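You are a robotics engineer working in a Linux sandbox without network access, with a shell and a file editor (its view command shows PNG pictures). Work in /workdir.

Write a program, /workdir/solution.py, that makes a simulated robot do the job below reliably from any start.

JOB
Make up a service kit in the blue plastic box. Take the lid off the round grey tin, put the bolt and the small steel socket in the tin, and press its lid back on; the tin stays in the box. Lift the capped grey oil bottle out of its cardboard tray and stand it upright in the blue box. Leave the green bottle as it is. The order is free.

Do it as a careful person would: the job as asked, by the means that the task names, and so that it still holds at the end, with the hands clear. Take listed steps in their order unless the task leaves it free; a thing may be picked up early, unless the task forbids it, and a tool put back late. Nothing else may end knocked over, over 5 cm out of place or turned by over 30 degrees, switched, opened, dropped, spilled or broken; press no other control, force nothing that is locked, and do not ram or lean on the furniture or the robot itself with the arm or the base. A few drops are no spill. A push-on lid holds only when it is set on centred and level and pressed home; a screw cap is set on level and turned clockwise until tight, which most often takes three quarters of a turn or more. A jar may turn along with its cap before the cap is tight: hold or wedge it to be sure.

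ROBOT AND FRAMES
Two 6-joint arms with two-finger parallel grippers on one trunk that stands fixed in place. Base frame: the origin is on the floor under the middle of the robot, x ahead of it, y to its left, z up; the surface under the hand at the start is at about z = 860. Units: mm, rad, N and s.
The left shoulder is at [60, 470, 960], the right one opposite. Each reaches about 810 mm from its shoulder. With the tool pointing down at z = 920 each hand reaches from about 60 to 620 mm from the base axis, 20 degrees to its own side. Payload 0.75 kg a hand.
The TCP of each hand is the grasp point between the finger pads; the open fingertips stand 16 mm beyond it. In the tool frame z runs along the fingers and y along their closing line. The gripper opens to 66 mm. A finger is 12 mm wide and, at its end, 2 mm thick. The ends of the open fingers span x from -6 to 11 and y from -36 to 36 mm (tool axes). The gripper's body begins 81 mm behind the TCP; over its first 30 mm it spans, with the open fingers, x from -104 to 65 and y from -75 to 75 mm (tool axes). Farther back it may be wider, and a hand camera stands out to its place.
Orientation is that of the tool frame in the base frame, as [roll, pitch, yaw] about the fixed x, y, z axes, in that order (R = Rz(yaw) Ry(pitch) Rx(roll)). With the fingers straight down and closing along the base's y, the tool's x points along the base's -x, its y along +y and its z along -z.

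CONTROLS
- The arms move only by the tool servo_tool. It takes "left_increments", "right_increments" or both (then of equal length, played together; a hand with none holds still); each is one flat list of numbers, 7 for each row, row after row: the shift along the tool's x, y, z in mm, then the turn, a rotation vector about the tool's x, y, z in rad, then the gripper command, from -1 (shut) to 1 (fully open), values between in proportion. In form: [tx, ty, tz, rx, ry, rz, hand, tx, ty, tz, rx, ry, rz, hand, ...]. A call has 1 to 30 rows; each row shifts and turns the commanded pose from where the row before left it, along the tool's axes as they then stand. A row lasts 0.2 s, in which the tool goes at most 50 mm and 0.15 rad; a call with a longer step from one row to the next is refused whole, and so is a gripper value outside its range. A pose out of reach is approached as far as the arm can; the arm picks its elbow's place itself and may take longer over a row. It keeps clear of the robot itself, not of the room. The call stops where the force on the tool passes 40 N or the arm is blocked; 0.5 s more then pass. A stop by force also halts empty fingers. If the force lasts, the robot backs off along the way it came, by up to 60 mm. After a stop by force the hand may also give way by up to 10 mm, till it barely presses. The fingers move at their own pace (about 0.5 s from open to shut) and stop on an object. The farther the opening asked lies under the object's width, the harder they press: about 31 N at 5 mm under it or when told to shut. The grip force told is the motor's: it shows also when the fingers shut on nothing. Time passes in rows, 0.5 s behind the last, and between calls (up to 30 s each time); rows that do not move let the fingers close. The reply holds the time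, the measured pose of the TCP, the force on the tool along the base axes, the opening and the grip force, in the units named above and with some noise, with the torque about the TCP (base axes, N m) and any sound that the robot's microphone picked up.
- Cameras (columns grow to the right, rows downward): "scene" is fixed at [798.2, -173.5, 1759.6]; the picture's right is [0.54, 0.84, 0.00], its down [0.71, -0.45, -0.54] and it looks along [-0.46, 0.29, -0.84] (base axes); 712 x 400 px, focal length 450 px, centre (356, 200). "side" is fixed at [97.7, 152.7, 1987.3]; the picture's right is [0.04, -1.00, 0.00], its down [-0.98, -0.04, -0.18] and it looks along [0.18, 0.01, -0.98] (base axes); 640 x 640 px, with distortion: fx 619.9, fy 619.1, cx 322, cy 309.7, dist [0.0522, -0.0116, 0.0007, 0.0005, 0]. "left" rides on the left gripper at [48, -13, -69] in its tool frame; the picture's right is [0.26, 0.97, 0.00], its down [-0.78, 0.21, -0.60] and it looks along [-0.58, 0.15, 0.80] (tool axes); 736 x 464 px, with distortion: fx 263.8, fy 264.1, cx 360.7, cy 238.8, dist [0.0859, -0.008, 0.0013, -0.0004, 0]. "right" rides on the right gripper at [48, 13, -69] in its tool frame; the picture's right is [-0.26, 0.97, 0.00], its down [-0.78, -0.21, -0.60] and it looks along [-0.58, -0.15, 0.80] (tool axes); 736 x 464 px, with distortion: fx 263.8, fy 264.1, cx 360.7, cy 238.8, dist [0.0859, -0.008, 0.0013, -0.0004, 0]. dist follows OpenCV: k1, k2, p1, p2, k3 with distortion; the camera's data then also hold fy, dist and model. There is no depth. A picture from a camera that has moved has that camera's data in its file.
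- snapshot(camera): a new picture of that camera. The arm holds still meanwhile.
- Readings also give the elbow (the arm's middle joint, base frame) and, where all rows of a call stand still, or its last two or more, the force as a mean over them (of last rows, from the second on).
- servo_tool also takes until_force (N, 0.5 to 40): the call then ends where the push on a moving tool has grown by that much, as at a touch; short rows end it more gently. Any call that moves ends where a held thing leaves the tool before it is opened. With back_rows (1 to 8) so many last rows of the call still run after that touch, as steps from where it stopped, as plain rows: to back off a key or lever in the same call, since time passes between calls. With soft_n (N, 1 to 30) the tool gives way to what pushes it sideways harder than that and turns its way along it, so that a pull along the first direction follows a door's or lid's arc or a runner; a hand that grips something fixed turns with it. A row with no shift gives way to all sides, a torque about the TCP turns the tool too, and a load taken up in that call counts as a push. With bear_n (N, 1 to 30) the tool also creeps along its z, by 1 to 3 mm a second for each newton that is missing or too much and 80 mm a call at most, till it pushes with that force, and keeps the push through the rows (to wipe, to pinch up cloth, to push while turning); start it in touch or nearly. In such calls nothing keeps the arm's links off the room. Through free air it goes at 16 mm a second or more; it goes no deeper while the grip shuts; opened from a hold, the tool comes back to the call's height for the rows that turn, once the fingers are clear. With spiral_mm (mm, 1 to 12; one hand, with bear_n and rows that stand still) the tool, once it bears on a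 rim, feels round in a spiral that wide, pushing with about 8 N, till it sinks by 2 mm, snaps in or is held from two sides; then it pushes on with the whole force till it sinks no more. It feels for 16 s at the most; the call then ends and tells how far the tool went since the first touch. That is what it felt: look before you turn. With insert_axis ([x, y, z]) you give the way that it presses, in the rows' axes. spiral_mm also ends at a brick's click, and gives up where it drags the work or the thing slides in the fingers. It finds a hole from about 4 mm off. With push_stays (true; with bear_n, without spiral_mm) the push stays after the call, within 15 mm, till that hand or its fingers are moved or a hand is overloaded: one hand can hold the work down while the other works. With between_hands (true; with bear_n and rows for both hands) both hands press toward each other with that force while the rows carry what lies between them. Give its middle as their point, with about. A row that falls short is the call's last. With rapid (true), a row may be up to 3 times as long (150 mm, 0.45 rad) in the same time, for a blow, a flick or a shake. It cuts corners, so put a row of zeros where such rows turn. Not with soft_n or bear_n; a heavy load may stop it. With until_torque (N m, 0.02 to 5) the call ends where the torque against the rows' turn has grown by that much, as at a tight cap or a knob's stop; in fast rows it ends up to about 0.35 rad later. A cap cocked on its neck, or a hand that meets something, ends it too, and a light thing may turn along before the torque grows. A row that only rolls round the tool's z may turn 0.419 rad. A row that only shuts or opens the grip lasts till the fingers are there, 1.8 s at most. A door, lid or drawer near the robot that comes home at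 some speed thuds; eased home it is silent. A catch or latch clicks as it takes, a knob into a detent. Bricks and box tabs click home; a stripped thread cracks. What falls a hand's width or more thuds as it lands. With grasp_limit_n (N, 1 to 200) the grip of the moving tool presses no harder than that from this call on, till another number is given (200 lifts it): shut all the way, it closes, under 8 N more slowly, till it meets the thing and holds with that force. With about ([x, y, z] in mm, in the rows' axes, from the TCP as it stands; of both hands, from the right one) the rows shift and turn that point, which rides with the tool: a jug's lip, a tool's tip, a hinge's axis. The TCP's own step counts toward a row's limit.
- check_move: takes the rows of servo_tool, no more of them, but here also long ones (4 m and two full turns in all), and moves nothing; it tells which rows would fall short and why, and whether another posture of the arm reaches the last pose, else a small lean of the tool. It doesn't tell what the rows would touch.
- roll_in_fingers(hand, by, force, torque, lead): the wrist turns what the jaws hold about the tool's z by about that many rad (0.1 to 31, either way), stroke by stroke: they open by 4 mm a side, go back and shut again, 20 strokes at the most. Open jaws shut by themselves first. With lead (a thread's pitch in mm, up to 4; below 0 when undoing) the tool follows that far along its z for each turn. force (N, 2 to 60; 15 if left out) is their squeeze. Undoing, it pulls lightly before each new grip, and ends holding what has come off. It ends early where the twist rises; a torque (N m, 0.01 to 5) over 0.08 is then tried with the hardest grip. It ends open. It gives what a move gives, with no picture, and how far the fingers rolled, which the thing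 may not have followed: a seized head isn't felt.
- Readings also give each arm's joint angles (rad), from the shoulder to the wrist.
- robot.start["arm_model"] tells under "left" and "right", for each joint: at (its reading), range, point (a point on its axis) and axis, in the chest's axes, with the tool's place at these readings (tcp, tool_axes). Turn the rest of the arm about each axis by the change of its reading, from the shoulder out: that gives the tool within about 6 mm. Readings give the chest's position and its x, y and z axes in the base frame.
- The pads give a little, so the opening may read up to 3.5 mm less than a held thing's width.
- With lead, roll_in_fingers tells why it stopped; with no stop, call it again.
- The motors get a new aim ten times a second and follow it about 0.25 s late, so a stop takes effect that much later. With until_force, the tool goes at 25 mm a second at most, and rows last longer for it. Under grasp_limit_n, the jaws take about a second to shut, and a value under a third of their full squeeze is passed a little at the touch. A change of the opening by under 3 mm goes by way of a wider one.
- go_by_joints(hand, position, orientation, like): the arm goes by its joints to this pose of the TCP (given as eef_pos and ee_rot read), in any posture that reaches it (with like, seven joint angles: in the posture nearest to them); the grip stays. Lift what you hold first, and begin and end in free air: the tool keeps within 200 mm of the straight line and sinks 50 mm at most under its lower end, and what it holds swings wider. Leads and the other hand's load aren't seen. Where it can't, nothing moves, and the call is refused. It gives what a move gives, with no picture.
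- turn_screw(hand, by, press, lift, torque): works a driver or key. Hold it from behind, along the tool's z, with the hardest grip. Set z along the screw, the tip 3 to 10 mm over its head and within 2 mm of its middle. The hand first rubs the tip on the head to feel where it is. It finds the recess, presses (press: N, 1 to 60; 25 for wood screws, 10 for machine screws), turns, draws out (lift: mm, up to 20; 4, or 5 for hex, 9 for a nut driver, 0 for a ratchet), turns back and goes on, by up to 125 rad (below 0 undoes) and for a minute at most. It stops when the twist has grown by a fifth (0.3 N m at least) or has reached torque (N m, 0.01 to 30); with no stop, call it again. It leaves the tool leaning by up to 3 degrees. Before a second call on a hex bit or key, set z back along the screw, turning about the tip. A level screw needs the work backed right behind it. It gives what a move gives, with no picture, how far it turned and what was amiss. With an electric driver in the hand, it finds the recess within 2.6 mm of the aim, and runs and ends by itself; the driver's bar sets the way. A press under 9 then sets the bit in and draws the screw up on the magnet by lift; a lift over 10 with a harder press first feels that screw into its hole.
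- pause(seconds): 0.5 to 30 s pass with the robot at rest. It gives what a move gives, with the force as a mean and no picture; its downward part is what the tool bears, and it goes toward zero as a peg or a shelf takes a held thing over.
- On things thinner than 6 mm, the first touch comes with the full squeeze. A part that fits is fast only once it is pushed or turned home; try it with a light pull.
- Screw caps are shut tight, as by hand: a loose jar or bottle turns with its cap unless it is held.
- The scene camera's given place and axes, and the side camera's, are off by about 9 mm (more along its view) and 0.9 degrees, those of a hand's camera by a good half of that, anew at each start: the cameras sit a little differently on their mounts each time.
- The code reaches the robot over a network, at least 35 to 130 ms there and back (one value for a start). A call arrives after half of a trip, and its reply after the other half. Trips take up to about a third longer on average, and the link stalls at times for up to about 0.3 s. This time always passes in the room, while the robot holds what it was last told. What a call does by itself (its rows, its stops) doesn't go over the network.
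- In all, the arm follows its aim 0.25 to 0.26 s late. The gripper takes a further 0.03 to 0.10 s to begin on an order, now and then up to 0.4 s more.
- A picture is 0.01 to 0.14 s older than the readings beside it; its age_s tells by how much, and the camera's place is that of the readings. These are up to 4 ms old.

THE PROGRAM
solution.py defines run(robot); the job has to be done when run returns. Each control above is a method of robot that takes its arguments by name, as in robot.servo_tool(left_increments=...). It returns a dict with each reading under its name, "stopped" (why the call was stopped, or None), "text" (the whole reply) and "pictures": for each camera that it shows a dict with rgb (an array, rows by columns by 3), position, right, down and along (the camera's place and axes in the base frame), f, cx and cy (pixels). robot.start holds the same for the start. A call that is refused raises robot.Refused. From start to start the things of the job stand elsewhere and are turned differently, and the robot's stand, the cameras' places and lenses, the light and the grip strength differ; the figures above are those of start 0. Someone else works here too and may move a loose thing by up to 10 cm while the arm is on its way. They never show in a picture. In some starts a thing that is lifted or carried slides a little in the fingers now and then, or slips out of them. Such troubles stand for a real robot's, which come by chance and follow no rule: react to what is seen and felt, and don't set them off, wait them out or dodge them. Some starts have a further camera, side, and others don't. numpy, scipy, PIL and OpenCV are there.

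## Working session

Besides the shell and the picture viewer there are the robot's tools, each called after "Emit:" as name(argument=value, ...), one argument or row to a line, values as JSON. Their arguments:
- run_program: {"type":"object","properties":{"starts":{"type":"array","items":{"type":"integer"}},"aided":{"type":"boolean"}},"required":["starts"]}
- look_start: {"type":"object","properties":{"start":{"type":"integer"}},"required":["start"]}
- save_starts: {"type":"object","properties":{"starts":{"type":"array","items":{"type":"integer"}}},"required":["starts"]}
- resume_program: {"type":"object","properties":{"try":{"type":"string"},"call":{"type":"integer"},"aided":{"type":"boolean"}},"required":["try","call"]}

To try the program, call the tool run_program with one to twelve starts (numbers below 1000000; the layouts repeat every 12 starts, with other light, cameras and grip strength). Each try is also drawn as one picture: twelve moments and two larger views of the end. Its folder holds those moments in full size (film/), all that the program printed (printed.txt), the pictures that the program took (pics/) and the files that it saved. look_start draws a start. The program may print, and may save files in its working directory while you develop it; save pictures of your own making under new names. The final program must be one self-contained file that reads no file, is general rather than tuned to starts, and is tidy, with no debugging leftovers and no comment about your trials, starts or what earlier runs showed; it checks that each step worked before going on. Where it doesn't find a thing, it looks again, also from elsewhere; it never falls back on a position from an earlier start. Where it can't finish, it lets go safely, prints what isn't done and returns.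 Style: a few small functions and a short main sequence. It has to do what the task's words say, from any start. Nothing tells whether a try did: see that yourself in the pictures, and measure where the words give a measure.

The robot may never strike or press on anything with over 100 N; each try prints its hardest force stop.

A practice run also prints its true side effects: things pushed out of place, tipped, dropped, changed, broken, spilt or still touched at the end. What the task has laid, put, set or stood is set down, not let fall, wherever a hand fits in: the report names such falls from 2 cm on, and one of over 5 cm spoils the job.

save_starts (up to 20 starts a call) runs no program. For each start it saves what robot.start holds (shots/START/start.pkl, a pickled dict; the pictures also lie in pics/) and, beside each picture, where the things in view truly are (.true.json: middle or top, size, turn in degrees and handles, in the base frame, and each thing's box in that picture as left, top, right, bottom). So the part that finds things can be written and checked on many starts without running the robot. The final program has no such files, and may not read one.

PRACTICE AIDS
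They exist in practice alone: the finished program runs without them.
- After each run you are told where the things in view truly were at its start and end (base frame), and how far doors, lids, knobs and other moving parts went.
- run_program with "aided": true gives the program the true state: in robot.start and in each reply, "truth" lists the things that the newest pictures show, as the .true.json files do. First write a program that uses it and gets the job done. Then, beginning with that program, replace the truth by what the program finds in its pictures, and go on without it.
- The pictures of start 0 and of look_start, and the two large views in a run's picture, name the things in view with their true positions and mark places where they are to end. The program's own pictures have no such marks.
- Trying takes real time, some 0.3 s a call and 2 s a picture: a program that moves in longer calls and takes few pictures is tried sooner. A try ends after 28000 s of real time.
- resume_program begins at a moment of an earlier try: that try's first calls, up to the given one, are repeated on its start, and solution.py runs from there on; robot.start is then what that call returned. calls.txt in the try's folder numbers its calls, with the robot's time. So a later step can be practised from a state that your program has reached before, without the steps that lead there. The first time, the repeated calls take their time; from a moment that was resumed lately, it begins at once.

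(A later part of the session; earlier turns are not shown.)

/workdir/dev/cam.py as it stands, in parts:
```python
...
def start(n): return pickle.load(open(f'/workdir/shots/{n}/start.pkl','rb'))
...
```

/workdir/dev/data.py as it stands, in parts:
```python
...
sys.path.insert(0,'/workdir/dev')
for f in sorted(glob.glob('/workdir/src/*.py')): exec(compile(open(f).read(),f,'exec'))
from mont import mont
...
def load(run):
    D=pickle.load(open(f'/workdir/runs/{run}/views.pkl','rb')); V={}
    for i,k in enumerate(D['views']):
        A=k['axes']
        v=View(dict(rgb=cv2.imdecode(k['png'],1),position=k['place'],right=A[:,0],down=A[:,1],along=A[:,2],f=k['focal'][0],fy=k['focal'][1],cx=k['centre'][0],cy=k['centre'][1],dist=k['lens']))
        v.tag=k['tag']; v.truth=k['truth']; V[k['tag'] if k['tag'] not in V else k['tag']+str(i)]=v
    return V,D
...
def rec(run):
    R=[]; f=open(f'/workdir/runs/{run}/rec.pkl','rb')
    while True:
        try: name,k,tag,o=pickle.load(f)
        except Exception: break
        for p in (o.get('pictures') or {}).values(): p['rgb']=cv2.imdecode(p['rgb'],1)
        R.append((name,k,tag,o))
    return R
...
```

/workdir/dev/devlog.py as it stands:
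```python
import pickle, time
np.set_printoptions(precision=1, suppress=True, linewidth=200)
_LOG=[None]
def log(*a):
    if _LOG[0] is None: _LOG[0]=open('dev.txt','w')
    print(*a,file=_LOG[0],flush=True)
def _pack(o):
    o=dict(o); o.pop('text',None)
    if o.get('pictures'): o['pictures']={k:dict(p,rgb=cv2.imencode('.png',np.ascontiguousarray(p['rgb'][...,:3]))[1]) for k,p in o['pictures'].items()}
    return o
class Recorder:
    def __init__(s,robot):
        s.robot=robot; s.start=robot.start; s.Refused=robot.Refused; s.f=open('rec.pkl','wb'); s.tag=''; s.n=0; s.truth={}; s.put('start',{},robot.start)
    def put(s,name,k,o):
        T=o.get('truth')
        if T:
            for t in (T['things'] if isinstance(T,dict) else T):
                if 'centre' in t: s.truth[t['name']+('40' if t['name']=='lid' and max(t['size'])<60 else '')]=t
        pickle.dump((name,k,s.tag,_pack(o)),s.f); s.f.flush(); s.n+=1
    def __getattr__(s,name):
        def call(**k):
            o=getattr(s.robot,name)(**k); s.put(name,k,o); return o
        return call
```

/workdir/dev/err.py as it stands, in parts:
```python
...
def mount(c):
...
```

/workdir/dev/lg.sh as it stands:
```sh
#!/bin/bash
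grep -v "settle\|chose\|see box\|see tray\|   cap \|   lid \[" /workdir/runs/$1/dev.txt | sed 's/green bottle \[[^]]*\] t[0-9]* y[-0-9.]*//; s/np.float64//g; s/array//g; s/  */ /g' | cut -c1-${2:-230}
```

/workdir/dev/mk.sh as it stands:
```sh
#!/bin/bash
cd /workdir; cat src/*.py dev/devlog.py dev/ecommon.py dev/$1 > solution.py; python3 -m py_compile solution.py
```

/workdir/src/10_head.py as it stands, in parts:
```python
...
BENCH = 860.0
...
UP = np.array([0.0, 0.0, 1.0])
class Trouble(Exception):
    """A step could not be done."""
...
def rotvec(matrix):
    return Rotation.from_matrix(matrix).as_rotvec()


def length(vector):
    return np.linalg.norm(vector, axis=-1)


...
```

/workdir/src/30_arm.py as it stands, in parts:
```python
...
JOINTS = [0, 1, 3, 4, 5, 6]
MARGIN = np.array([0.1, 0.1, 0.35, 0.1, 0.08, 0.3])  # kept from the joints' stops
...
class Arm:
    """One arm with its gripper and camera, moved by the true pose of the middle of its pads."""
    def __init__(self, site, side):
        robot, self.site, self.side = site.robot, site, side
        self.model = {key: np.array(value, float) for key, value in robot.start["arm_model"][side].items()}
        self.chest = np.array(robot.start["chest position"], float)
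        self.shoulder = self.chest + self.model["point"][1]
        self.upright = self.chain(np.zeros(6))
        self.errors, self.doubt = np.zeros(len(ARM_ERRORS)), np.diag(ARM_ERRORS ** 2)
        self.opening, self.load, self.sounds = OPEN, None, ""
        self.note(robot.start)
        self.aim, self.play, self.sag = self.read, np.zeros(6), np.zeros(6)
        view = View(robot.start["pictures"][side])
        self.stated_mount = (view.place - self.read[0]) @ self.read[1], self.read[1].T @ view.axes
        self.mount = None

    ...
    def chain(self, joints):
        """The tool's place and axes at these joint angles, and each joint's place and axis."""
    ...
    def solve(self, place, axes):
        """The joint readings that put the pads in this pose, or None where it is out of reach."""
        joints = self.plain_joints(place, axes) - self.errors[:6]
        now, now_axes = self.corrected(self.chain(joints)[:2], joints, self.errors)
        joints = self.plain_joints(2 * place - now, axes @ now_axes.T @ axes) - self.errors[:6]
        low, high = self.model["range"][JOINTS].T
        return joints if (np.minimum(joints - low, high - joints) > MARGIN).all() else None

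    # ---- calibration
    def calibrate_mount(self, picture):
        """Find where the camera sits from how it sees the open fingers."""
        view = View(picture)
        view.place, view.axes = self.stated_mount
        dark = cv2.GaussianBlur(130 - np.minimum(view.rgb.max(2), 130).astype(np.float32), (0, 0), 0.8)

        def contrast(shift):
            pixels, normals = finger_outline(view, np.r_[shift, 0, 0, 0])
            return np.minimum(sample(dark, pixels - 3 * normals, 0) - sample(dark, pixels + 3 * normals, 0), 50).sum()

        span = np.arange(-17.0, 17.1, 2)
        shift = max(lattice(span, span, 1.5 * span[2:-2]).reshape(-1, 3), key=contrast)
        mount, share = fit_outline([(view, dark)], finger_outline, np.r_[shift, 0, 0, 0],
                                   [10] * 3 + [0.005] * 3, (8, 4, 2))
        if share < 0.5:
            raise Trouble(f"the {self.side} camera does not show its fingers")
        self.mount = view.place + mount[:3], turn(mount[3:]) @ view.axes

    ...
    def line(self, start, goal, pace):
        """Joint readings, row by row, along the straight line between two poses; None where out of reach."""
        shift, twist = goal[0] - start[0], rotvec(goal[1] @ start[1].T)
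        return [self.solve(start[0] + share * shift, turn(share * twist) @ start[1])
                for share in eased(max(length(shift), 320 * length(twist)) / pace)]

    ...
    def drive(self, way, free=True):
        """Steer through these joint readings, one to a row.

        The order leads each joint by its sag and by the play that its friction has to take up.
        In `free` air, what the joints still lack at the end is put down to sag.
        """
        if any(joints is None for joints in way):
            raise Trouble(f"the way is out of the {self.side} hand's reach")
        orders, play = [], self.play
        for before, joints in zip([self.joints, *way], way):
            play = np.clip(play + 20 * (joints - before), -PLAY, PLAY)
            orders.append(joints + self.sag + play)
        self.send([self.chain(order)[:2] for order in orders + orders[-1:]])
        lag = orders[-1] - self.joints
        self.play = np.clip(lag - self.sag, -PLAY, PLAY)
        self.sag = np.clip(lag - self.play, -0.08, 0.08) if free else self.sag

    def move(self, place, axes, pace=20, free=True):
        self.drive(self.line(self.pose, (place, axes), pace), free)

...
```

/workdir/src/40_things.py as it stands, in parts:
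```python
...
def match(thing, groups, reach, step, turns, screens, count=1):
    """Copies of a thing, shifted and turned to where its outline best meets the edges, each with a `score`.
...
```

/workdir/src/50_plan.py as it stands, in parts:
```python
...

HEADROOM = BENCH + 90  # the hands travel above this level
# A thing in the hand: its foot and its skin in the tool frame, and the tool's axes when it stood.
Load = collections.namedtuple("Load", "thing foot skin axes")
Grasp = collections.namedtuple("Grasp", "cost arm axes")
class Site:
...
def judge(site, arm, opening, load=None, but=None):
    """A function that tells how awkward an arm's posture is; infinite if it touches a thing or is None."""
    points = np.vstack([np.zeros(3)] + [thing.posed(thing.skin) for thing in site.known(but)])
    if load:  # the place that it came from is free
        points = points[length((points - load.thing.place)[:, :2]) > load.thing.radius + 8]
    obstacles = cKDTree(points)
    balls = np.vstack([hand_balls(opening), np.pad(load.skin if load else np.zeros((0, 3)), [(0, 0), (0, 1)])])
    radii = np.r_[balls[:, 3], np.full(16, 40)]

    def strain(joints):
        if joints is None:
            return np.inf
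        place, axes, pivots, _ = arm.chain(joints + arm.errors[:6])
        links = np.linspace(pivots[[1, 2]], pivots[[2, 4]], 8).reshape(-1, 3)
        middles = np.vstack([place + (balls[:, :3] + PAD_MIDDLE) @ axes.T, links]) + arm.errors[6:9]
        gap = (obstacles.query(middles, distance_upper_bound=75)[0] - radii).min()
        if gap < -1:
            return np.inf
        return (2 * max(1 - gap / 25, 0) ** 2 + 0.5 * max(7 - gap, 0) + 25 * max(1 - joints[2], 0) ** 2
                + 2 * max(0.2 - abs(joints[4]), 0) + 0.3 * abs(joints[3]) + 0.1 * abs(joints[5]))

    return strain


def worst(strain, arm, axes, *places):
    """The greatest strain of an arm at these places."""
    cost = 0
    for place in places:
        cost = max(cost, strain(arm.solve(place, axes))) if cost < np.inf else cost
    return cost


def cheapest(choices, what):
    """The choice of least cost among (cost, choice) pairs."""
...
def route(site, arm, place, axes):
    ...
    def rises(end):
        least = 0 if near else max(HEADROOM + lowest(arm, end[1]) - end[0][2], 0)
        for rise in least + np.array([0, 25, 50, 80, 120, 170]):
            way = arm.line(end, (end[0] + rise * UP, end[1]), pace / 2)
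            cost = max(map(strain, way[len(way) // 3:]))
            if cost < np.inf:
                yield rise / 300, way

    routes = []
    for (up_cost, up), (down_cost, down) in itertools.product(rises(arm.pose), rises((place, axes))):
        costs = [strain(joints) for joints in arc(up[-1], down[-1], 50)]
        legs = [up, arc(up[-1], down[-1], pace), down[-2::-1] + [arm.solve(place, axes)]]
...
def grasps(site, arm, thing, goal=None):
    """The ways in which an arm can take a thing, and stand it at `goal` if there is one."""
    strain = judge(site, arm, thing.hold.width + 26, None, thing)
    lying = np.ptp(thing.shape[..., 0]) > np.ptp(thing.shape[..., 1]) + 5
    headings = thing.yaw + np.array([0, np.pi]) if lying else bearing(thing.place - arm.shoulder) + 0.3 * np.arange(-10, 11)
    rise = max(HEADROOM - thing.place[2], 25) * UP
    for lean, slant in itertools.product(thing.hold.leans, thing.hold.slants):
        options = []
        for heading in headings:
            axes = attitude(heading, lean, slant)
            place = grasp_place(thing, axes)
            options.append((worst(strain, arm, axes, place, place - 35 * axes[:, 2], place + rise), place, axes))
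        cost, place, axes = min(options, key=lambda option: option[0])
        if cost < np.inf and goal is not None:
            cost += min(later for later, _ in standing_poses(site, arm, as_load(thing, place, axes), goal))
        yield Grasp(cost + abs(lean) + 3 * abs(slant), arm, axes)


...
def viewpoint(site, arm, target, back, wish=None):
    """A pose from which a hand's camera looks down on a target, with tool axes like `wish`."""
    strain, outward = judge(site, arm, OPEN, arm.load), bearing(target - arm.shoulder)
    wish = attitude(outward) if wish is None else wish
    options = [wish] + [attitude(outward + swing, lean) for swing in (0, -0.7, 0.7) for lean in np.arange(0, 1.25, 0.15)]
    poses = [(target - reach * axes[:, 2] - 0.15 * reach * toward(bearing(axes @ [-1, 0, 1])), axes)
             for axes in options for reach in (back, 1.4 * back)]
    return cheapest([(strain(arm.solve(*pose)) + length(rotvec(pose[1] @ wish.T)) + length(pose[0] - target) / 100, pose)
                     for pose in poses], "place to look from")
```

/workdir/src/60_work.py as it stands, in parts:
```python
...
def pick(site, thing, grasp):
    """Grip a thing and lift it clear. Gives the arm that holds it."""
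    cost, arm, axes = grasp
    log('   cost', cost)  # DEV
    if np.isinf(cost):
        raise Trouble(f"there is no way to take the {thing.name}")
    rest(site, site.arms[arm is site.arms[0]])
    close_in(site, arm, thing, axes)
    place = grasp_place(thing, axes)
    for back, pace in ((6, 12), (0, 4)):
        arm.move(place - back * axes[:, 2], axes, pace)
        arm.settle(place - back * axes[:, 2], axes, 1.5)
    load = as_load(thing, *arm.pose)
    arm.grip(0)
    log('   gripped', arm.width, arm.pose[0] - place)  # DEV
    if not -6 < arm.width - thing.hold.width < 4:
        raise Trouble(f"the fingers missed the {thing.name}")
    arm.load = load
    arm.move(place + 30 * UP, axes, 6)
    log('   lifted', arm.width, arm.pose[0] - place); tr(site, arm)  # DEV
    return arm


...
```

```bash
cd /workdir; bash dev/lg.sh 019_start118 210 | head -52
```

```text
 found lid [ 502.8 -126.4 919.5] 0.7222222222222222 err [0.2 0.1]
 see bolt 10 [ 325. -107.5 860. ] 145.0 0.39 h 7.5 err [-0.6 0. ]
 see socket 10 [359. -48. 860.] 0.0 0.66 h 28 err [0.4 0.5]
 cost 0.3415918888275232
PICK lid right [37.8 17.2 0. ]
 confirm lid [0.5 0. 0. ] 0.0 0.81 err [0.7 0.1]
 confirm lid [0. 0. 0.] 0.0 0.84 err [0.7 0.1]
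 heard pop None 107.6
 gripped 19.6 [-0.3 0.5 1.5]
 lifted 19.6 [ 0.7 -1.3 28. ]
 TRUTH hand [ 502.3 -129. 993.7] tin [ 502.6 -126.5 899. ] t0 y-91.0 lid [ 503.6 -127.5 968. ] t0 y-91.0 bolt [ 325.6 -107.5 869. ] t0 y142.0 socket [358.6 -48.5 874. ] t0 y153.0 oil bottle [502.6 197.5 974. ] 
INJECT ('lid', 1)
 TRUTH hand [ 503.9 -119.4 995. ] lid [ 504.6 -114.5 950. ] t16 y-91.0
TROUBLE injected drop of lid
 TRUTH hand None
 found lid [ 506. -109.7 926.4] 0.6416666666666667 err [1.4 4.8]
 see bolt 10 [ 320. -103.5 860. ] -36.0 0.26 h 7.5 err [-5.6 4. ]
 see socket 10 [359. -48. 860.] 0.0 0.59 h 28 err [0.4 0.5]
 cost 0.33701813367053823
PICK lid right [38.9 17.2 0. ]
 confirm lid [0.5 0.5 0. ] 0.0 0.74 err [1.9 5.3]
 confirm lid [-0.5 -0.5 0. ] 0.0 0.76 err [1.4 4.8]
 gripped 20.0 [-0.9 1. -1.7]
 lifted 20.0 [-4.7 0.4 21.5]
 TRUTH hand [ 499.7 -110.5 994.1] tin [ 498.6 -117.5 899. ] t0 y-91.0 lid [ 498.6 -112.5 971. ] t10 y-96.0
PUT lid [ 366. -312. 860.] [ 364.4 -312.8 907.9]
 TRUTH hand [ 364.8 -312.8 920.8] lid [ 363.6 -314.5 898. ] t10 y-108.0
 down [ 0.8 1.2 -2.2] [ 0.3 -0.6 -0.4] [ 0.3 -1. 11.1] 19.6
 TRUTH hand [ 365.2 -311.7 905.7] lid [ 365.6 -311.5 883. ] t2 y-108.0
 TRUTH hand [ 352.9 -316.5 947.9] lid [ 365.6 -310.5 882. ] t0 y-108.0
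 confirm tin [-4. 9.1 0. ] 0.0 0.73 err [0.2 0.2]
 covered 0
 confirm tin [0.6 0. 0. ] 0.0 0.73 err [0.8 0.2]
 covered 0
TROUBLE the bolt is not to be seen
 TRUTH hand None
 found lid [ 365.9 -310.5 859.8] 0.8006644518272426 err [0.3 0. ]
 see tin 10 [ 497.2 -118.6 864. ] 0.0 0.57 h 70 err [-1.4 -1.1]
 see bolt 10 [ 325.5 -107.5 860. ] 143.0 0.43 h 7.5 err [-0.1 0. ]
 see socket 10 [359. -48. 860.] 0.0 0.64 h 28 err [0.4 0.5]
 confirm tin [2.3 1.1 0. ] 0.0 0.82 err [0.9 0.1]
 covered 0
 cost 0.2141361505005217
PICK bolt right [-36.6 0. 0. ]
 confirm bolt [ 0. -0.5 0. ] -1.0 0.44 err [-0.1 -0.5]
 confirm bolt [0. 0. 0.] 1.0 0.48 err [-0.1 -0.5]
 gripped 8.5 [ 0.9 0.2 -1. ]
 lifted 8.5 [ 0.2 0.1 24.8]
 TRUTH hand [ 328.1 -109.7 902.3] bolt [ 324.6 -107.5 895. ] t0 y142.0
 confirm tin [-0.6 0. 0. ] 0.0 0.56 err [0.3 0.1]
 in tin 11.459155902616466 [-0.2 -0.1 0.6] 8.5
 TRUTH hand [ 500.2 -116.4 905.8] bolt [ 498.6 -117.5 898. ] t11 y-142.0
```

```bash
cd /workdir && bash dev/lg.sh 019_start115 200 | grep -v "covered\|cost" | head -62
```

```text
 found lid [467.6 -39.9 919.6] 0.6527777777777778 err [-0.6 0.1]
 see bolt 10 [287.5 60. 860. ] 102.0 0.5 h 7.5 err [-0.7 0. ]
 see socket 10 [284. 149. 860.] 0.0 0.49 h 28 err [-0.2 0. ]
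PICK lid right [46.5 22.9 0. ]
 confirm lid [ 0.5 -0.5 0. ] 0.0 0.53 err [-0.1 -0.4]
 confirm lid [0. 0.5 0. ] 0.0 0.65 err [-0.1 0.1]
 gripped 19.5 [ 0.9 -0.7 -0.9]
 heard pop None 102.8
 lifted 19.5 [-0.1 -0.2 23.6]
 TRUTH hand [466.2 -42.1 989.2] tin [468.2 -41. 899. ] t0 y101.0 lid [467.2 -41. 967. ] t1 y101.0 bolt [288.2 60. 869. ] t0 y101.0 socket [284.2 149. 874. ] t0 y-90.0 oil bottle [472.2 246. 974. ] t0 
INJECT ('lid', 1)
 TRUTH hand [475.8 -45.3 987.2] lid [479.2 -44. 950. ] t16 y100.0
TROUBLE injected drop of lid
 TRUTH hand None
 found lid [483.8 -44.7 926.4] 0.7625 err [ 4.7 -0.7]
 see bolt 10 [288. 60. 860.] 104.0 0.49 h 7.5 err [-0.2 0. ]
 see socket 10 [285. 149. 860.] 0.0 0.41 h 28 err [0.8 0. ]
PICK lid right [45.1 22.9 0. ]
 confirm lid [-0.5 0.5 0. ] 0.0 0.49 err [ 4.2 -0.2]
 confirm lid [0. 0. 0.] 0.0 0.56 err [ 4.2 -0.2]
 gripped 19.2 [-2.4 0.9 0.4]
 lifted 19.2 [-1.8 -3.1 11.9]
 TRUTH hand [479.7 -49.2 984.2] tin [469.2 -48. 899. ] t0 y102.0 lid [476.2 -49. 959. ] t11 y103.0
PUT lid [ 360. -330. 860.] [ 356.5 -331.6 908.7]
 TRUTH hand [ 356.3 -331.8 920.3] tin [466.2 -64. 899. ] t0 y100.0 lid [ 354.2 -330. 895. ] t11 y81.0
 down [2.2 2.8 1.9] [ 0.5 -1.6 0.3] [-2.8 -0.7 19.3] 19.2
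 TRUTH hand [ 358.7 -328.9 910.7] lid [ 358.2 -327. 886. ] t6 y80.0
 TRUTH hand [ 339.6 -337.7 944.9] lid [ 362.2 -330. 882. ] t0 y81.0
 confirm tin [ -0.6 -25.1 0. ] 0.0 0.74 err [ 0.9 -1. ]
TROUBLE the tin is not where it should be
 TRUTH hand None
 found lid [ 362.2 -329.9 859.3] 0.7857142857142857 err [0. 0.2]
 see tin 10 [464.5 -63.2 864. ] 0.0 0.54 h 70 err [-1.7 0.8]
 see bolt 10 [288. 59.5 860. ] 104.0 0.53 h 7.5 err [-0.2 -0.5]
 see socket 10 [283.5 149. 860. ] 0.0 0.34 h 28 err [-0.7 0. ]
 confirm tin [ 2.9 -1.7 0. ] 0.0 0.73 err [ 1.2 -0.9]
 confirm tin [0. 0. 0.] 0.0 0.73 err [ 1.2 -0.9]
PICK bolt right [99.7 12.8 -5.7]
 confirm bolt [-0.5 1.5 0. ] 1.0 0.55 err [-0.7 1. ]
 confirm bolt [-0.5 0. 0. ] -2.0 0.48 err [-1.2 1. ]
 gripped 8.3 [-3.8 1. -1. ]
 lifted 8.3 [-1.8 -0.1 21.8]
 TRUTH hand [285.3 55.6 900.5] bolt [286.2 59. 893. ] t1 y102.0
 confirm tin [-0.6 0.6 0. ] 0.0 0.5 err [ 0.6 -0.3]
 in tin 11.459155902616466 [1.3 0.3 9.2] 8.3
 TRUTH hand [469.4 -62.8 914.4] bolt [471.2 -62. 906. ] t5 y43.0
 confirm tin [-0.6 -0.6 0. ] 0.0 0.73 err [ 1. -0.9]
 TRUTH hand [ 445.7 -88.4 1004.7] tin [465.2 -64. 899. ] t0 y100.0 bolt [459.2 -47. 874. ] t119 y37.0
 confirm tin [0. 0. 0.] 0.0 0.72 err [ 1. -0.9]
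TROUBLE the socket is not to be seen
 TRUTH hand None
 found lid [ 362.3 -329.7 859. ] 0.715625 err [0.2 0.3]
 see tin 10 [464.3 -62.6 864. ] 0.0 0.52 h 70 err [-0.9 1.4]
 see socket 10 [284.5 149. 860. ] 0.0 0.58 h 28 err [0.3 0. ]
 confirm tin [1.7 0.6 0. ] 0.0 0.68 err [0.8 1.9]
PICK socket right [70.1 34.4 0. ]
 confirm socket [-0.5 -1. 0. ] 0.0 0.78 err [-0.2 -1. ]
 confirm socket [-11.5 -26.5 0. ] 0.0 0.08 err [-67.7 22.5]
TROUBLE the socket is not where it should be
 TRUTH hand None socket [340.2 99. 874. ] t0 y-95.0
 found lid [ 362.3 -329.8 859.3] 0.7875 err [0.2 0.2]
 see tin 10 [464.5 -62.6 864. ] 0.0 0.51 h 70 err [-0.7 1.4]
```

```bash
cd /workdir && bash dev/lg.sh 019_start118 210 | sed -n 53,70p; for s in 114 115 116; do echo == $s; bash dev/lg.sh 019_start$s 200 | grep -A14 "INJECT ('socket" | grep -v "covered\|cost\|found lid\|tin" ; done
```

```text
 confirm tin [ 0. -0.6 0. ] 0.0 0.78 err [1.3 0.5]
 covered 850
 TRUTH hand [ 482.7 -131.4 1009.5] tin [ 497.6 -118.5 899. ] t0 y-91.0 bolt [ 495.6 -118.5 877. ] t0 y-139.0
 confirm tin [0. 0. 0.] 0.0 0.78 err [1.3 0.5]
 covered 843
 cost 0.36915725065321037
PICK socket right [ 3.1 11.5 0. ]
 confirm socket [ 0. -0.5 0. ] 0.0 0.78 err [0.4 0. ]
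 confirm socket [ 0. -0.5 0. ] 0.0 0.76 err [ 0.4 -0.5]
 gripped 18.5 [-0.1 1.3 1.6]
 lifted 18.5 [ 0.1 -0.2 30.1]
 TRUTH hand [357.1 -49.3 919.9] socket [358.6 -49.5 904. ] t0 y153.0
INJECT ('socket', 1)
 TRUTH hand [358.4 -48.2 914.2] socket [350.6 -20.5 868. ] t90 y105.0
TROUBLE the way is out of the right hand's reach
 TRUTH hand None
TROUBLE there is no free way for the right hand
 TRUTH hand None
== 114
INJECT ('socket', 1)
 TRUTH hand [279.9 32.9 908.4] socket [283.1 35.2 874. ] t0 y-30.0
TROUBLE injected drop of socket
 TRUTH hand None
 see socket 10 [282.5 35. 860. ] 0.0 0.48 h 28 err [-0.6 -0.2]
PICK socket right [31.8 17.2 0. ]
 confirm socket [-1.5 -1. 0. ] 0.0 0.74 err [-2.1 -1.2]
 confirm socket [1. 0.5 0. ] 0.0 0.74 err [-1.1 -0.7]
 gripped 16.0 [ 0.6 -0.3 0.6]
 lifted 16.0 [ 0.6 -0.3 28.9]
== 115
INJECT ('socket', 1)
 TRUTH hand [333.9 95.3 903.3] socket [339.2 97. 874. ] t0 y-93.0
TROUBLE injected drop of socket
 TRUTH hand None
 see socket 10 [339. 97. 860.] 0.0 0.59 h 28 err [-0.2 0. ]
PICK socket right [29.4 34.4 0. ]
 confirm socket [-2. -1. 0.] 0.0 0.8 err [-2.2 -1. ]
 confirm socket [1.5 0.5 0. ] 0.0 0.82 err [-0.7 -0.5]
 gripped 16.0 [0.6 2.1 0.5]
 lifted 16.0 [ 0.1 -1.8 19. ]
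== 116
INJECT ('socket', 1)
 TRUTH hand [264.5 148.4 908.5] socket [267. 153.1 874. ] t0 y-167.0
TROUBLE injected drop of socket
 TRUTH hand None
 see socket 10 [267.5 153. 860. ] 0.0 0.52 h 28 err [ 0.5 -0.1]
PICK socket right [71.6 34.4 0. ]
 confirm socket [0. 0.5 0. ] 0.0 0.82 err [0.5 0.4]
 confirm socket [0. 0.5 0. ] 0.0 0.86 err [0.5 0.9]
 gripped 16.0 [-0.3 0.5 0. ]
 lifted 16.0 [-0.7 -0.2 18.7]
```

```bash
cd /workdir && python3 - <<'E'
import re
def sub(p,a,b,n=1):
    s=open(p).read(); assert s.count(a)>=1,(p,a); open(p,'w').write(s.replace(a,b))
A='src/30_arm.py'
sub(A,'''        """The joint readings that put the pads in this pose, or None where it is out of reach."""''',
      '''        """The joint readings that put the pads in this pose, as far as the joints' stops allow."""''')
sub(A,'''        low, high = self.model["range"][JOINTS].T
        return joints if (np.minimum(joints - low, high - joints) > MARGIN).all() else None
''','''        return joints.clip(*self.stops)

    def near_stop(self, joints):
        return (np.abs(joints - self.stops) < MARGIN).any()
''')
sub(A,'''        self.upright = self.chain(np.zeros(6))
''','''        self.upright, self.stops = self.chain(np.zeros(6)), self.model["range"][JOINTS].T
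''')
sub(A,'''between two poses; None where out of reach."""''','''between two poses."""''')
sub(A,'''        if any(joints is None for joints in way):
            raise Trouble(f"the way is out of the {self.side} hand's reach")
''','')
P='src/50_plan.py'
sub(P,'''infinite if it touches a thing or is None."""''','''infinite if it touches a thing."""''')
sub(P,'''        if joints is None:
            return np.inf
''','')
sub(P,'''+ 2 * max(0.2 - abs(joints[4]), 0) + 0.3 * abs(joints[3]) + 0.1 * abs(joints[5]))''',
      '''+ 2 * max(0.2 - abs(joints[4]), 0) + 0.3 * abs(joints[3]) + 0.1 * abs(joints[5])
                + 20 * arm.near_stop(joints))''')
sub(P,'''    """The greatest strain of an arm at these places."""
    cost = 0
    for place in places:
        cost = max(cost, strain(arm.solve(place, axes))) if cost < np.inf else cost
    return cost
''','''    """The greatest strain of an arm at these places; infinite if one is out of its reach."""
    cost = 0
    for joints in (arm.solve(place, axes) for place in places):
        cost = np.inf if arm.near_stop(joints) else max(cost, strain(joints))
        if np.isinf(cost):
            break
    return cost
''')
sub(P,'''            cost = max(map(strain, way[len(way) // 3:]))
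            if cost < np.inf:
                yield rise / 300, way

    routes = []
    for (up_cost, up), (down_cost, down) in itertools.product(rises(arm.pose), rises((place, axes))):
''','''            if max(map(strain, way[len(way) // 3:])) < np.inf:
                yield rise / 300, way

    routes, way_out = [], (0, arm.line(arm.pose, (arm.pose[0] + 150 * UP, arm.pose[1]), 10))
    for (up_cost, up), (down_cost, down) in itertools.product([*rises(arm.pose)] or [way_out], rises((place, axes))):
''')
sub(P,'''    return cheapest([(strain(arm.solve(*pose)) + length(rotvec(pose[1] @ wish.T)) + length(pose[0] - target) / 100, pose)
                     for pose in poses], "place to look from")
''','''    return cheapest([(worst(strain, arm, axes, place) + length(rotvec(axes @ wish.T)) + length(place - target) / 100,
                      (place, axes)) for place, axes in poses], "place to look from")
''')
sub(P,'''    rise = max(HEADROOM - thing.place[2], 25) * UP
''','''    rise = max(HEADROOM - thing.place[2], LIFT) * UP
''')
sub(P,'''HEADROOM = BENCH + 90  # the hands travel above this level
''','''HEADROOM = BENCH + 90  # the hands travel above this level
LIFT = 50.0  # a thing is first lifted straight up by this much
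''')
sub('src/60_work.py','arm.move(place + 30 * UP, axes, 6)','arm.move(place + LIFT * UP, axes, 6)')
E
python3 - <<'E'
import pickle,numpy as np
np.set_printoptions(precision=2,suppress=True)
S=pickle.load(open('/workdir/shots/0/start.pkl','rb')); print(np.array(S['arm_model']['right']['range']).T)
E
bash dev/mk.sh none.py && timeout 560 python3 dev/dry.py 2>&1 | grep -v "^ *cost" | tr '\n' ' ' | sed 's/==/\n==/g; s/PICK//g; s/  */ /g' | cut -c1-420; grep -n "snapshot\|servo" runs/019_start118/calls.txt | tail -4 | cut -c1-160
```

```text
[[-3.05 -1.82  0.    0.03 -3.05 -1.83 -3.05]
 [ 3.05  1.22  0.    3.11  3.05  2.2   3.05]]

== 12 0 lid right [41.1 5.7 0. ] bolt right [-31. 0. 0.] socket right [71.8 34.4 0. ] lid right [21.7 5.7 0. ] oil bottle left [-32.1 57.3 0. ] The kit is made up. 122 calls 1716 rows 25s 
== 13 1 lid right [41.1 5.7 0. ] bolt right [136.7 30.7 -11.4] relay? [264. 0. 860.] 8.4 0.2 0.0 socket left [0.1 5.7 0. ] socket right [66.5 0. 0. ] lid right [24.3 5.7 0. ] oil bottle left [-34.2 57.3 0. ] The kit is made up. 147 calls 2067 rows 42s 
== 14 2 lid right [36.6 0. 0. ] bolt right [136. 0. 0.] socket right [51.9 22.9 0. ] lid right [13.4 0. 0. ] oil bottle left [-30.2 63. 0. ] The kit is made up. 122 calls 1717 rows 26s 
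== 15 3 lid right [36.6 0. 0. ] bolt right [81. 11.5 0. ] socket right [73.2 34.4 0. ] lid right [16.3 0. 0. ] oil bottle left [-35.1 63. 0. ] The kit is made up. 123 calls 1700 rows 27s 
== 16 4 lid right [41.1 5.7 0. ] bolt right [93.3 8.1 -5.7] socket right [73.2 34.4 0. ] lid right [24.4 5.7 0. ] oil bottle left [-20.4 57.3 0. ] The kit is made up. 120 calls 1689 rows 34s 
== 17 5 lid right [37.1 0. 0. ] bolt right [138.2 12.8 -5.7] relay? [288. 0. 860.] 6.8 1.8 0.2 socket left [-45.2 16.2 11.4] socket right [12.5 5.7 0. ] lid right [28. 0. 0.] oil bottle left [-34.1 63. 0. ] The kit is made up. 152 calls 2173 rows 53s 
== 6 6 lid right [39.7 0. 0. ] bolt right [60. 5.7 0. ] socket right [32.1 17.2 0. ] lid right [16.6 0. 0. ] oil bottle left [-28.8 57.3 0. ] The kit is made up. 120 calls 1697 rows 37s 
== 19 7 lid right [46.9 22.9 0. ] bolt right [97.2 12.8 -5.7] socket right [70.7 34.4 0. ] lid right [24.5 22.9 0. ] oil bottle left [-29.5 91.7 0. ] The kit is made up. 123 calls 1839 rows 33s 
== 20 8 lid right [41.1 5.7 0. ] bolt right [ 87.3 12.8 -11.4] socket right [71.8 34.4 0. ] lid right [18.8 5.7 0. ] oil bottle left [-28.6 57.3 0. ] The kit is made up. 124 calls 1773 rows 37s 
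== 9 9 lid right [41.1 5.7 0. ] bolt right [59. 0. 0.] socket right [26.9 0. 0. ] lid right [17. 5.7 0. ] oil bottle left [-12.6 57.3 0. ] The kit is made up. 119 calls 1669 rows 33s 
== 10 10 lid right [37.7 17.2 0. ] bolt right [-38. 0. 0.] socket right [3.1 5.7 0. ] lid right [24.2 17.2 0. ] oil bottle left [-32.1 63. 0. ] The kit is made up. 120 calls 1741 rows 30s 
== 23 11 lid right [41.1 5.7 0. ] bolt right [ 77.9 25.5 -11.4] socket right [66.5 11.5 0. ] lid right [22. 5.7 0. ] oil bottle left [-34.9 57.3 0. ] The kit is made up. 119 calls 1697 rows 28s 
211:211 508.1 s snapshot
212:212 508.4 s snapshot
213:213 508.6 s snapshot
214:214 508.8 s snapshot
```

```bash
cd /workdir && sed -n '186,198p' runs/019_start118/calls.txt | cut -c1-140; cat > dev/resume.py <<'E'
_Rec=Recorder
class Recorder(_Rec):
    def __init__(s,robot):
        st=dict(robot.start); print(sorted(st))
        st['pictures']={c:robot.snapshot(camera=c)['pictures'][c] for c in ('left','right','scene')}
        fake=type('R',(),{'start':st,'Refused':robot.Refused,'__getattr__':lambda me,n:getattr(robot,n)})()
        _Rec.__init__(s,fake)
_fill=fill_tin
def fill_tin(site,part):
    if part is site.bolt: site.loose.remove(part); return
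    _fill(site,part)
_find=find_part
def find_part(site,part):
    if part is not site.bolt: _find(site,part)
E
bash dev/mk.sh resume.py
```

```text
186 487.1 s servo_tool
187 488.1 s servo_tool
188 489.7 s servo_tool
189 492.1 s servo_tool
190 492.2 s snapshot
191 499.0 s servo_tool
192 501.2 s servo_tool
193 502.8 s servo_tool
194 504.4 s servo_tool
195 504.5 s snapshot
196 504.7 s snapshot
197 504.9 s snapshot
198 505.1 s snapshot
```

Emit:
resume_program(
  try="019_start118",
  call=197,
  aided=true,
)

```text
start 118: the program ran to its end; ended at 1960 s after 503 calls; force stops 0; side effects: none; picture: runs/020_start118/film.png
truly, at the start (base frame, mm): bolt tin middle [500.0, -130.0, 899.0], turned -90.0 degrees; bolt middle [323.0, -111.0, 869.0], turned 142.0 degrees; socket middle [356.0, -52.0, 874.0], turned 153.0 degrees; slideway oil bottle middle [500.0, 194.0, 974.0], turned -97.0 degrees; box top [500.0, -70.0, 864.0], turned -90.0 degrees; coolant bottle middle [461.0, 379.0, 974.0], turned 52.0 degrees; lid middle [500.0, 194.0, 1078.0], turned -97.0 degrees; lid middle [500.0, -130.0, 942.0], turned -90.0 degrees; parts box middle [500.0, -70.0, 897.0], turned -90.0 degrees; lid middle [461.0, 379.0, 1078.0], turned 52.0 degrees; tarnished aluminium block middle [380.0, -500.0, 870.0], turned -90.0 degrees; inspection card middle [645.0, -190.0, 860.0], turned -86.0 degrees; spare cardboard tray middle [480.0, 340.0, 886.0], turned 0.0 degrees
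truly, at the end (base frame, mm): bolt tin middle [501.0, -137.0, 899.0], turned -96.0 degrees; bolt middle [496.0, -137.0, 877.0], turned -143.0 degrees; socket middle [511.0, -145.0, 876.0], turned 127.0 degrees; slideway oil bottle middle [500.0, -14.0, 975.0], turned -112.0 degrees; box top [500.0, -70.0, 864.0], turned -90.0 degrees; coolant bottle middle [461.0, 379.0, 974.0], turned 52.0 degrees; lid middle [461.0, 379.0, 1078.0], turned 52.0 degrees; lid middle [384.0, -374.0, 882.0], turned -112.0 degrees; tarnished aluminium block middle [380.0, -500.0, 870.0], turned -90.0 degrees; spare cardboard tray middle [480.0, 340.0, 886.0], turned 0.0 degrees; aluminium block middle [500.0, -500.0, 870.0], turned -90.0 degrees
truly, parts that move: degreaser bottle trigger turns from 0 (shut) to 20 (open) degrees: -0 at the start, -0 to -0 on the way, -0 at the end; bench scale tare button slides from 0 (shut) to 2 (open) mm: -0 at the start, -0 to -0 on the way, -0 at the end
['arm_model', 'chest axes', 'chest position', 'left_ee_rot', 'left_eef_pos', 'left_elbow', 'left_ft_torque', 'left_grasp_force', 'left_joint angles', 'left_width', 'left_wrist_force', 'pictures', 'right_ee_rot', 'right_eef_pos', 'right_elbow', 'right_ft_torque', 'right_grasp_force', 'right_joint angles', 'right_width', 'right_wrist_force', 'stopped', 'taken', 'text', 'time_s', 'truth']
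Trouble: the fingers missed the lid.
Trouble: the tin is not where it should be.
Trouble: the right hand did not get to where it was sent.
Trouble: the lid is not home.
Trouble: the right hand did not get to where it was sent.
Trouble: the lid is not home.
Trouble: the lid is not where it should be.
Trouble: the right hand did not get to where it was sent.
Not done: the lid pressed back on.
```

```bash
cd /workdir; bash dev/lg.sh 020_start118 200 | grep -v "cost" | head -100; grep -c "" runs/020_start118/dev.txt
```

```text
 found lid [ 354.1 -319.3 869.1] 0.25 err [-9.8 -7.5]
 see tin 9 [ 495.9 -120.5 864. ] 0.0 0.46 h 70 err [-0.9 -0.8]
 see socket 9 [349.5 -21.5 860. ] 16.0 0.44 h 9 err [0.6 0.2]
PICK lid right [27.2 0. 0. ]
 confirm lid [3.5 2. 0. ] 0.0 0.77 err [-6.3 -5.5]
 confirm lid [3.5 3.5 0. ] 0.0 0.66 err [-2.8 -2. ]
 gripped 0.0 [0.5 3. 2.9]
TROUBLE the fingers missed the lid
 TRUTH hand None tin [ 496.9 -119.7 899. ] t0 y-91.0 lid [ 370.9 -322.7 882. ] t0 y-108.0 bolt [ 493.9 -119.7 877. ] t0 y-139.0 socket [348.9 -21.7 868. ] t90 y105.0 oil bottle [500.9 196.3 974. ] t0 
 found lid [ 368.1 -326.7 848.7] 0.23333333333333334 err [-2.7 -4. ]
 see tin 9 [ 495. -120.7 864. ] 0.0 0.38 h 70 err [-1.9 -0.9]
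 see socket 9 [349.5 -21. 860. ] 14.0 0.57 h 9 err [0.6 0.7]
 confirm tin [1.1 2.3 0. ] 0.0 0.83 err [-0.8 1.3]
 covered 912
 confirm tin [0. 0. 0.] 0.0 0.72 err [-0.8 1.3]
 covered 892
PICK socket right [13.8 11.5 0. ]
 confirm socket [-6. -4. 0.] 2.0 0.82 err [-5.4 -3.3]
 confirm socket [0.5 1. 0. ] -0.0 0.63 err [-4.9 -2.3]
 gripped 18.5 [0.2 2.1 0.1]
 lifted 18.5 [ 0.7 -0.5 42.7]
 TRUTH hand [343. -24.9 920.8] socket [355.9 -37.7 911. ] t90 y-76.0
 confirm tin [ 0.6 -2.3 0. ] 0.0 0.52 err [-0.2 -0.9]
 in tin 8.594366926962365 [0.4 0.8 0.5] 18.5
 TRUTH hand [ 498.1 -119. 905.6] tin [ 500.9 -131.7 899. ] t0 y-92.0 bolt [ 497.9 -131.7 877. ] t0 y-141.0 socket [ 508.9 -131.7 897. ] t92 y-56.0
 confirm tin [ 6.3 -15.4 0. ] 0.0 0.8 err [-0.9 -0.3]
TROUBLE the tin is not where it should be
 TRUTH hand None tin [ 503.9 -135.7 899. ] t0 y-93.0 bolt [ 498.9 -133.7 877. ] t0 y-141.0 socket [ 512.9 -139.7 877. ] t90 y128.0
 found lid [ 371.1 -322.7 859.6] 0.45416666666666666 err [ 0.2 -0. ]
 see tin 9 [ 502.8 -136.5 864. ] 0.0 0.45 h 70 err [-1.1 -0.7]
 see socket 9 [ 521. -135.5 860. ] 35.0 0.3 h 9 err [8.1 4.2]
 confirm tin [1.1 1.1 0. ] 0.0 0.84 err [0. 0.4]
 covered 1596
 TRUTH hand [ 475.2 -135.8 1008.1]
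 confirm tin [0. 0. 0.] 0.0 0.7 err [0. 0.4]
 covered 1588
PICK lid right [25.3 11.5 0. ]
 confirm lid [0. 0. 0.] 0.0 0.85 err [ 0.2 -0. ]
 confirm lid [0.5 0.5 0. ] 0.0 0.88 err [0.7 0.5]
TROUBLE the right hand did not get to where it was sent
 TRUTH hand None lid [ 374.9 -319.7 882. ] t0 y-108.0
 found lid [ 372.8 -321.7 859.8] 0.4392857142857143 err [-0.1 -0. ]
 see tin 9 [ 502.2 -133. 864. ] 0.0 0.39 h 70 err [-1.7 2.7]
 confirm tin [ 0.6 -2.3 0. ] 0.0 0.85 err [-1.1 0.4]
 covered 1680
PICK lid right [25.4 11.5 0. ]
 confirm lid [0.5 0. 0. ] 0.0 0.85 err [ 0.4 -0. ]
 confirm lid [0. 0.5 0. ] 0.0 0.89 err [0.4 0.5]
 gripped 19.6 [-1.1 0.4 -1.2]
 lifted 19.6 [-0.8 -1.2 51. ]
 TRUTH hand [ 371.3 -323. 957.1] lid [ 380.9 -336.7 934. ] t0 y-109.0
PUT lid [ 502.8 -135.3 920. ] [ 501.7 -136.1 965.3]
 TRUTH hand [ 501.7 -135.4 982.3] lid [ 513.9 -147.7 959. ] t0 y-97.0
 down [ 4.5 0.4 11. ] [ 2.3 -2.5 -0.1] [-3. -3.1 17.3] 20.0
 TRUTH hand [ 506.2 -135.7 976.3] tin [ 504.9 -134.7 899. ] t0 y-92.0 lid [ 515.9 -146.7 954. ] t5 y-96.0 bolt [ 499.9 -132.7 877. ] t0 y-140.0 socket [ 513.9 -138.7 877. ] t90 y129.0
 TRUTH hand [ 495.9 -144.3 1021.5] tin [ 501.9 -128.7 899. ] t0 y-95.0 lid [ 510.9 -139.7 951. ] t17 y-97.0 bolt [ 496.9 -127.7 877. ] t0 y-142.0 socket [ 511.9 -135.7 876. ] t90 y127.0
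 seated [-0.5 -9.8 9.9] 0.35 
 TRUTH hand [ 495.8 -166.9 1034.2]
TROUBLE the lid is not home
 TRUTH hand None
 found lid [ 514.4 -143.5 926.9] 0.590625 err [ 3.5 -3.7]
PICK lid right [35.7 17.2 0. ]
 confirm lid [-1. 1. 0.] 0.0 0.75 err [ 2.5 -2.7]
 confirm lid [1. 0. 0.] 0.0 0.79 err [ 3.5 -2.7]
TROUBLE the right hand did not get to where it was sent
 TRUTH hand None lid [ 512.9 -137.7 950. ] t17 y-97.0 bolt [ 497.9 -127.7 877. ] t0 y-142.0
 found lid [ 505.8 -141. 926.7] 0.63125 err [ 3. -3.3]
PICK lid right [36.4 17.2 0. ]
 confirm lid [-0.5 0. 0. ] 0.0 0.79 err [ 2.5 -3.3]
 confirm lid [0.5 0.5 0. ] 0.0 0.81 err [ 3. -2.8]
 gripped 19.2 [-1. 2.3 0.8]
 lifted 19.2 [ 0.4 -2.5 46.9]
 TRUTH hand [ 504.6 -144.3 1019.8] tin [ 502.9 -137.7 899. ] t0 y-96.0 lid [ 513.9 -152.7 996. ] t16 y-97.0 bolt [ 497.9 -136.7 877. ] t0 y-143.0 socket [ 513.9 -144.7 876. ] t90 y127.0
PUT lid [ 396. -354. 860.] [ 395. -354.4 906.8]
 TRUTH hand [ 395. -354.7 919. ] lid [ 400.9 -364.7 896. ] t17 y-114.0
 down [2.4 6.3 2.7] [ 0.7 -1.3 0.8] [ 1.5 3.5 12.2] 19.6
 TRUTH hand [ 397.5 -348.1 909.5] lid [ 402.9 -360.7 888. ] t8 y-116.0
 TRUTH hand [ 383.2 -353.3 952.9] lid [ 402.9 -359.7 882. ] t0 y-116.0
 confirm tin [ 0. -2.3 0. ] 0.0 0.7 err [-0.1 0.1]
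 covered 1654
PICK lid right [19.1 11.5 0. ]
 confirm lid [ 7.5 -5.5 0. ] 0.0 0.84 err [0.6 0.2]
 confirm lid [0. 0. 0.] 0.0 0.9 err [0.6 0.2]
 gripped 19.6 [ 0.7 0.7 -0.8]
 lifted 19.6 [-0. -1.9 48. ]
 TRUTH hand [ 402.1 -361.9 954.3] lid [ 410.9 -376.7 930. ] t0 y-117.0
PUT lid [ 502.8 -137.6 920. ] [ 502.4 -137.9 965.8]
 TRUTH hand [ 501.9 -137.6 982.2] lid [ 513.9 -149.7 958. ] t0 y-99.0
 down [ 4.5 -1.4 9.3] [ 1.8 -2.4 -0.3] [ 9.5 4. 24. ] 19.6
 TRUTH hand [ 506.9 -139.3 975.1] tin [ 502.9 -136.7 899. ] t0 y-96.0 lid [ 516.9 -149.7 953. ] t9 y-99.0 bolt [ 498.9 -135.7 877. ] t0 y-143.0 socket [ 513.9 -143.7 876. ] t90 y127.0
 TRUTH hand [ 497.8 -147.7 1020. ] tin [ 501.9 -134.7 899. ] t0 y-96.0 lid [ 511.9 -143.7 951. ] t17 y-100.0 bolt [ 497.9 -133.7 877. ] t0 y-143.0 socket [ 512.9 -141.7 876. ] t90 y127.0
 seated [ 2.9 -8.4 10.2] 0.2625 
 TRUTH hand [ 495.4 -170.1 1032.9]
TROUBLE the lid is not home
 TRUTH hand None
 found lid [ 515.4 -146.9 927.5] 0.65625 err [ 3.6 -3.1]
PICK lid right [35.4 17.2 0. ]
 confirm lid [0. 0.5 0. ] 0.0 0.74 err [ 3.6 -2.6]
 confirm lid [0. 0. 0.] 0.0 0.78 err [ 3.6 -2.6]
 gripped 18.5 [-0.2 -0. 0.1]
430
```

```bash
cd /workdir && cat dev/replay.py | head -40; cat > dev/r7.py <<'E'
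import glob,types,pickle,sys
src=''.join(open(f).read() for f in sorted(glob.glob('/workdir/src/*.py')))
src=src.replace("        if share < 0.5:","        SH.append((round(share,2),mount[:3].round(1)))\n        if share < 0.0:")
SH=[]; log=lambda *a:None
exec(src)
def start_of(run):
    o=pickle.load(open(f'/workdir/runs/{run}/rec.pkl','rb'))[3]
    for p in o['pictures'].values(): p['rgb']=cv2.imdecode(p['rgb'],1)
    return o
for run in ['019_start118','020_start118']+[d.split('/')[-1] for d in sorted(glob.glob('/workdir/runs/01[4-9]*'))]:
    S=start_of(run); out=[]
    for side in ('right','left'):
        a=Arm(types.SimpleNamespace(robot=types.SimpleNamespace(start=S)),side); a.calibrate_mount(S['pictures'][side]); out.append((a.width,)+SH[-1])
    if 'start118' in run: print(run,out)
print(sorted(s for s,_ in SH)[:12], np.abs([m for _,m in SH[4:]]).max(0))
E
python3 dev/r7.py
```

```text
exec(open('/workdir/dev/data.py').read())
exec(open('/workdir/dev/ecommon.py').read())
def log(*a):
    if 'settle' not in str(a[0]) and 'chose' not in str(a[0]): print(' ',*a)
def site_at(run,upto=10**9):
    """Site with calibrated arms, and the registered views by call index"""
    R=rec(run); F=Fake(R[0][3]); F.truth={}; site=Site(F); V={}
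    def upd(o):
        for t in things_of(o.get('truth') or []):
            if 'centre' in t: F.truth[t['name']+('40' if t['name']=='lid' and max(t['size'])<60 else '')]=t
    upd(R[0][3])
    for arm in site.arms:
        arm.register(F.start['pictures'][arm.side])
    A={a.side:a for a in site.arms}; last=None
    for i,(n,k,tag,o) in enumerate(R[1:upto+1],1):
        upd(o)
        if n=='servo_tool':
            a=A[[x for x in k if 'incr' in x][0].split('_')[0]]; a.note(o); a.opening=33*(k[a.side+'_increments'][-1]+1)
        elif n=='snapshot':
            c=k['camera']
            V[i]=A[c].register(o['pictures'][c]) if c in A else fixed_view(o['pictures'][c],site.grid)
            V[i].cam=c; V[i].truth=dict(F.truth); V[i].i=i; V[i].hand=A[c].pose if c in A else None; V[i].opening=A[c].opening if c in A else None
    return site,V,R
def first_survey(V):
    out=[]
    for i in sorted(V):
        if out and out[-1].cam in('scene','side') and V[i].cam not in ('scene','side'): break
        out.append(V[i])
    return out
def find_with(site,views):
    global survey
    def survey(s): return views
    find_things(site)
019_start118 [(65.9, np.float64(0.94), array([-2. ,  3.6, -0.7])), (65.9, np.float64(0.88), array([-3.3,  0.8, -5.6]))]
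020_start118 [(32.6, np.float64(0.5), array([ -1.9, -13.1,  -0.7])), (65.9, np.float64(0.79), array([-2.9,  1. , -5.2]))]
019_start118 [(65.9, np.float64(0.94), array([-2. ,  3.6, -0.7])), (65.9, np.float64(0.88), array([-3.3,  0.8, -5.6]))]
[np.float64(0.5), np.float64(0.68), np.float64(0.71), np.float64(0.71), np.float64(0.79), np.float64(0.79), np.float64(0.79), np.float64(0.81), np.float64(0.82), np.float64(0.82), np.float64(0.88), np.float64(0.88)] [16.   7.5 16.6]
```

```bash
cd /workdir && cat >> dev/r7.py <<'E'
M=np.array([m for _,m in SH[4:]]); print(M.mean(0),M.std(0)); print(np.sort(np.abs(M),0)[-5:])
E
python3 dev/r7.py | tail -6; cat > dev/r8.py <<'E'
import re,glob,numpy as np,collections
np.set_printoptions(precision=1,suppress=True,linewidth=200)
def vec(s): return np.array([float(x) for x in s.split()])
D=collections.defaultdict(list); Z=collections.defaultdict(list)
for f in sorted(glob.glob('/workdir/runs/01[3-9]*/dev.txt')+glob.glob('/workdir/runs/02[1-9]*/dev.txt')):
    L=[l for l in open(f) if 'settle' not in l and 'chose' not in l]; name=None
    for i,l in enumerate(L):
        if l.startswith('PICK'): name=re.match(r'PICK (.*) (left|right)',l).group(1)
        if l.startswith('PUT'):
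            foot=vec(re.search(r'\[(.*?)\]',l).group(1)); key=name+('' if foot[2]<900 else ' on tin')
            m=re.search(r'TRUTH hand \[(.*?)\].* '+name+r' \[(.*?)\]',L[i+1]) if i+1<len(L) else None
            if m: D[name].append((f[14:26],vec(m.group(2))-vec(m.group(1))))
        if l.startswith('   down'): Z[key].append(vec(re.search(r'\[(.*?)\]',l).group(1))[2])
for n,v in D.items():
    a=np.array([x for _,x in v]); med=np.median(a,0); print(n,len(a),med,a.std(0))
    for f,x in v:
        if abs(x-med).max()>4: print('   ',f,x-med)
for k,v in Z.items(): print(k,len(v),np.sort(v)[[0,1,len(v)//2,-2,-1]])
E
python3 dev/r8.py
```

```text
[-4.42297297 -0.70540541 -1.36216216] [4.51353961 3.04017655 5.66694309]
[[10.6  5.4 12.2]
 [10.7  5.5 12.6]
 [11.2  7.1 12.6]
 [14.7  7.3 12.6]
 [16.   7.5 16.6]]
lid 81 [  0.2  -0.3 -23.4] [1.3 1.  1.2]
    019_start114 [-6.4 -3.1  0.9]
oil bottle 38 [  -1.2    0.2 -104.5] [2.2 2.3 1.2]
    015_start5/d [-6.7  1.8  1. ]
    016_start19/ [ 2.   6.  -1.6]
    016_start7/d [-0.8 -5.  -0.6]
    017_start29/ [-4.7  1.8  0.2]
    017_start30/ [ 2.4  4.3 -2.1]
    018_start110 [-1.3  4.2 -1.5]
socket 7 [  1.   -1.3 -14.5] [1.4 1.7 1.6]
bolt 1 [  2.9   3.3 -11.1] [0. 0. 0.]
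lid 44 [-3.2 -2.6 -1.2  1.1  1.9]
lid on tin 37 [-4.  -2.8 -0.7  2.7  3.9]
oil bottle 38 [-1.6 -1.   1.5  3.1  3.2]
socket 7 [-1.8 -1.6 -0.7  0.5  0.9]Traceback (most recent call last):
  File "/workdir/dev/r8.py", line 18, in <module>
    for k,v in Z.items(): print(k,len(v),np.sort(v)[[0,1,len(v)//2,-2,-1]])
                                         ~~~~~~~~~~^^^^^^^^^^^^^^^^^^^^^^^
IndexError: index 1 is out of bounds for axis 0 with size 1
```

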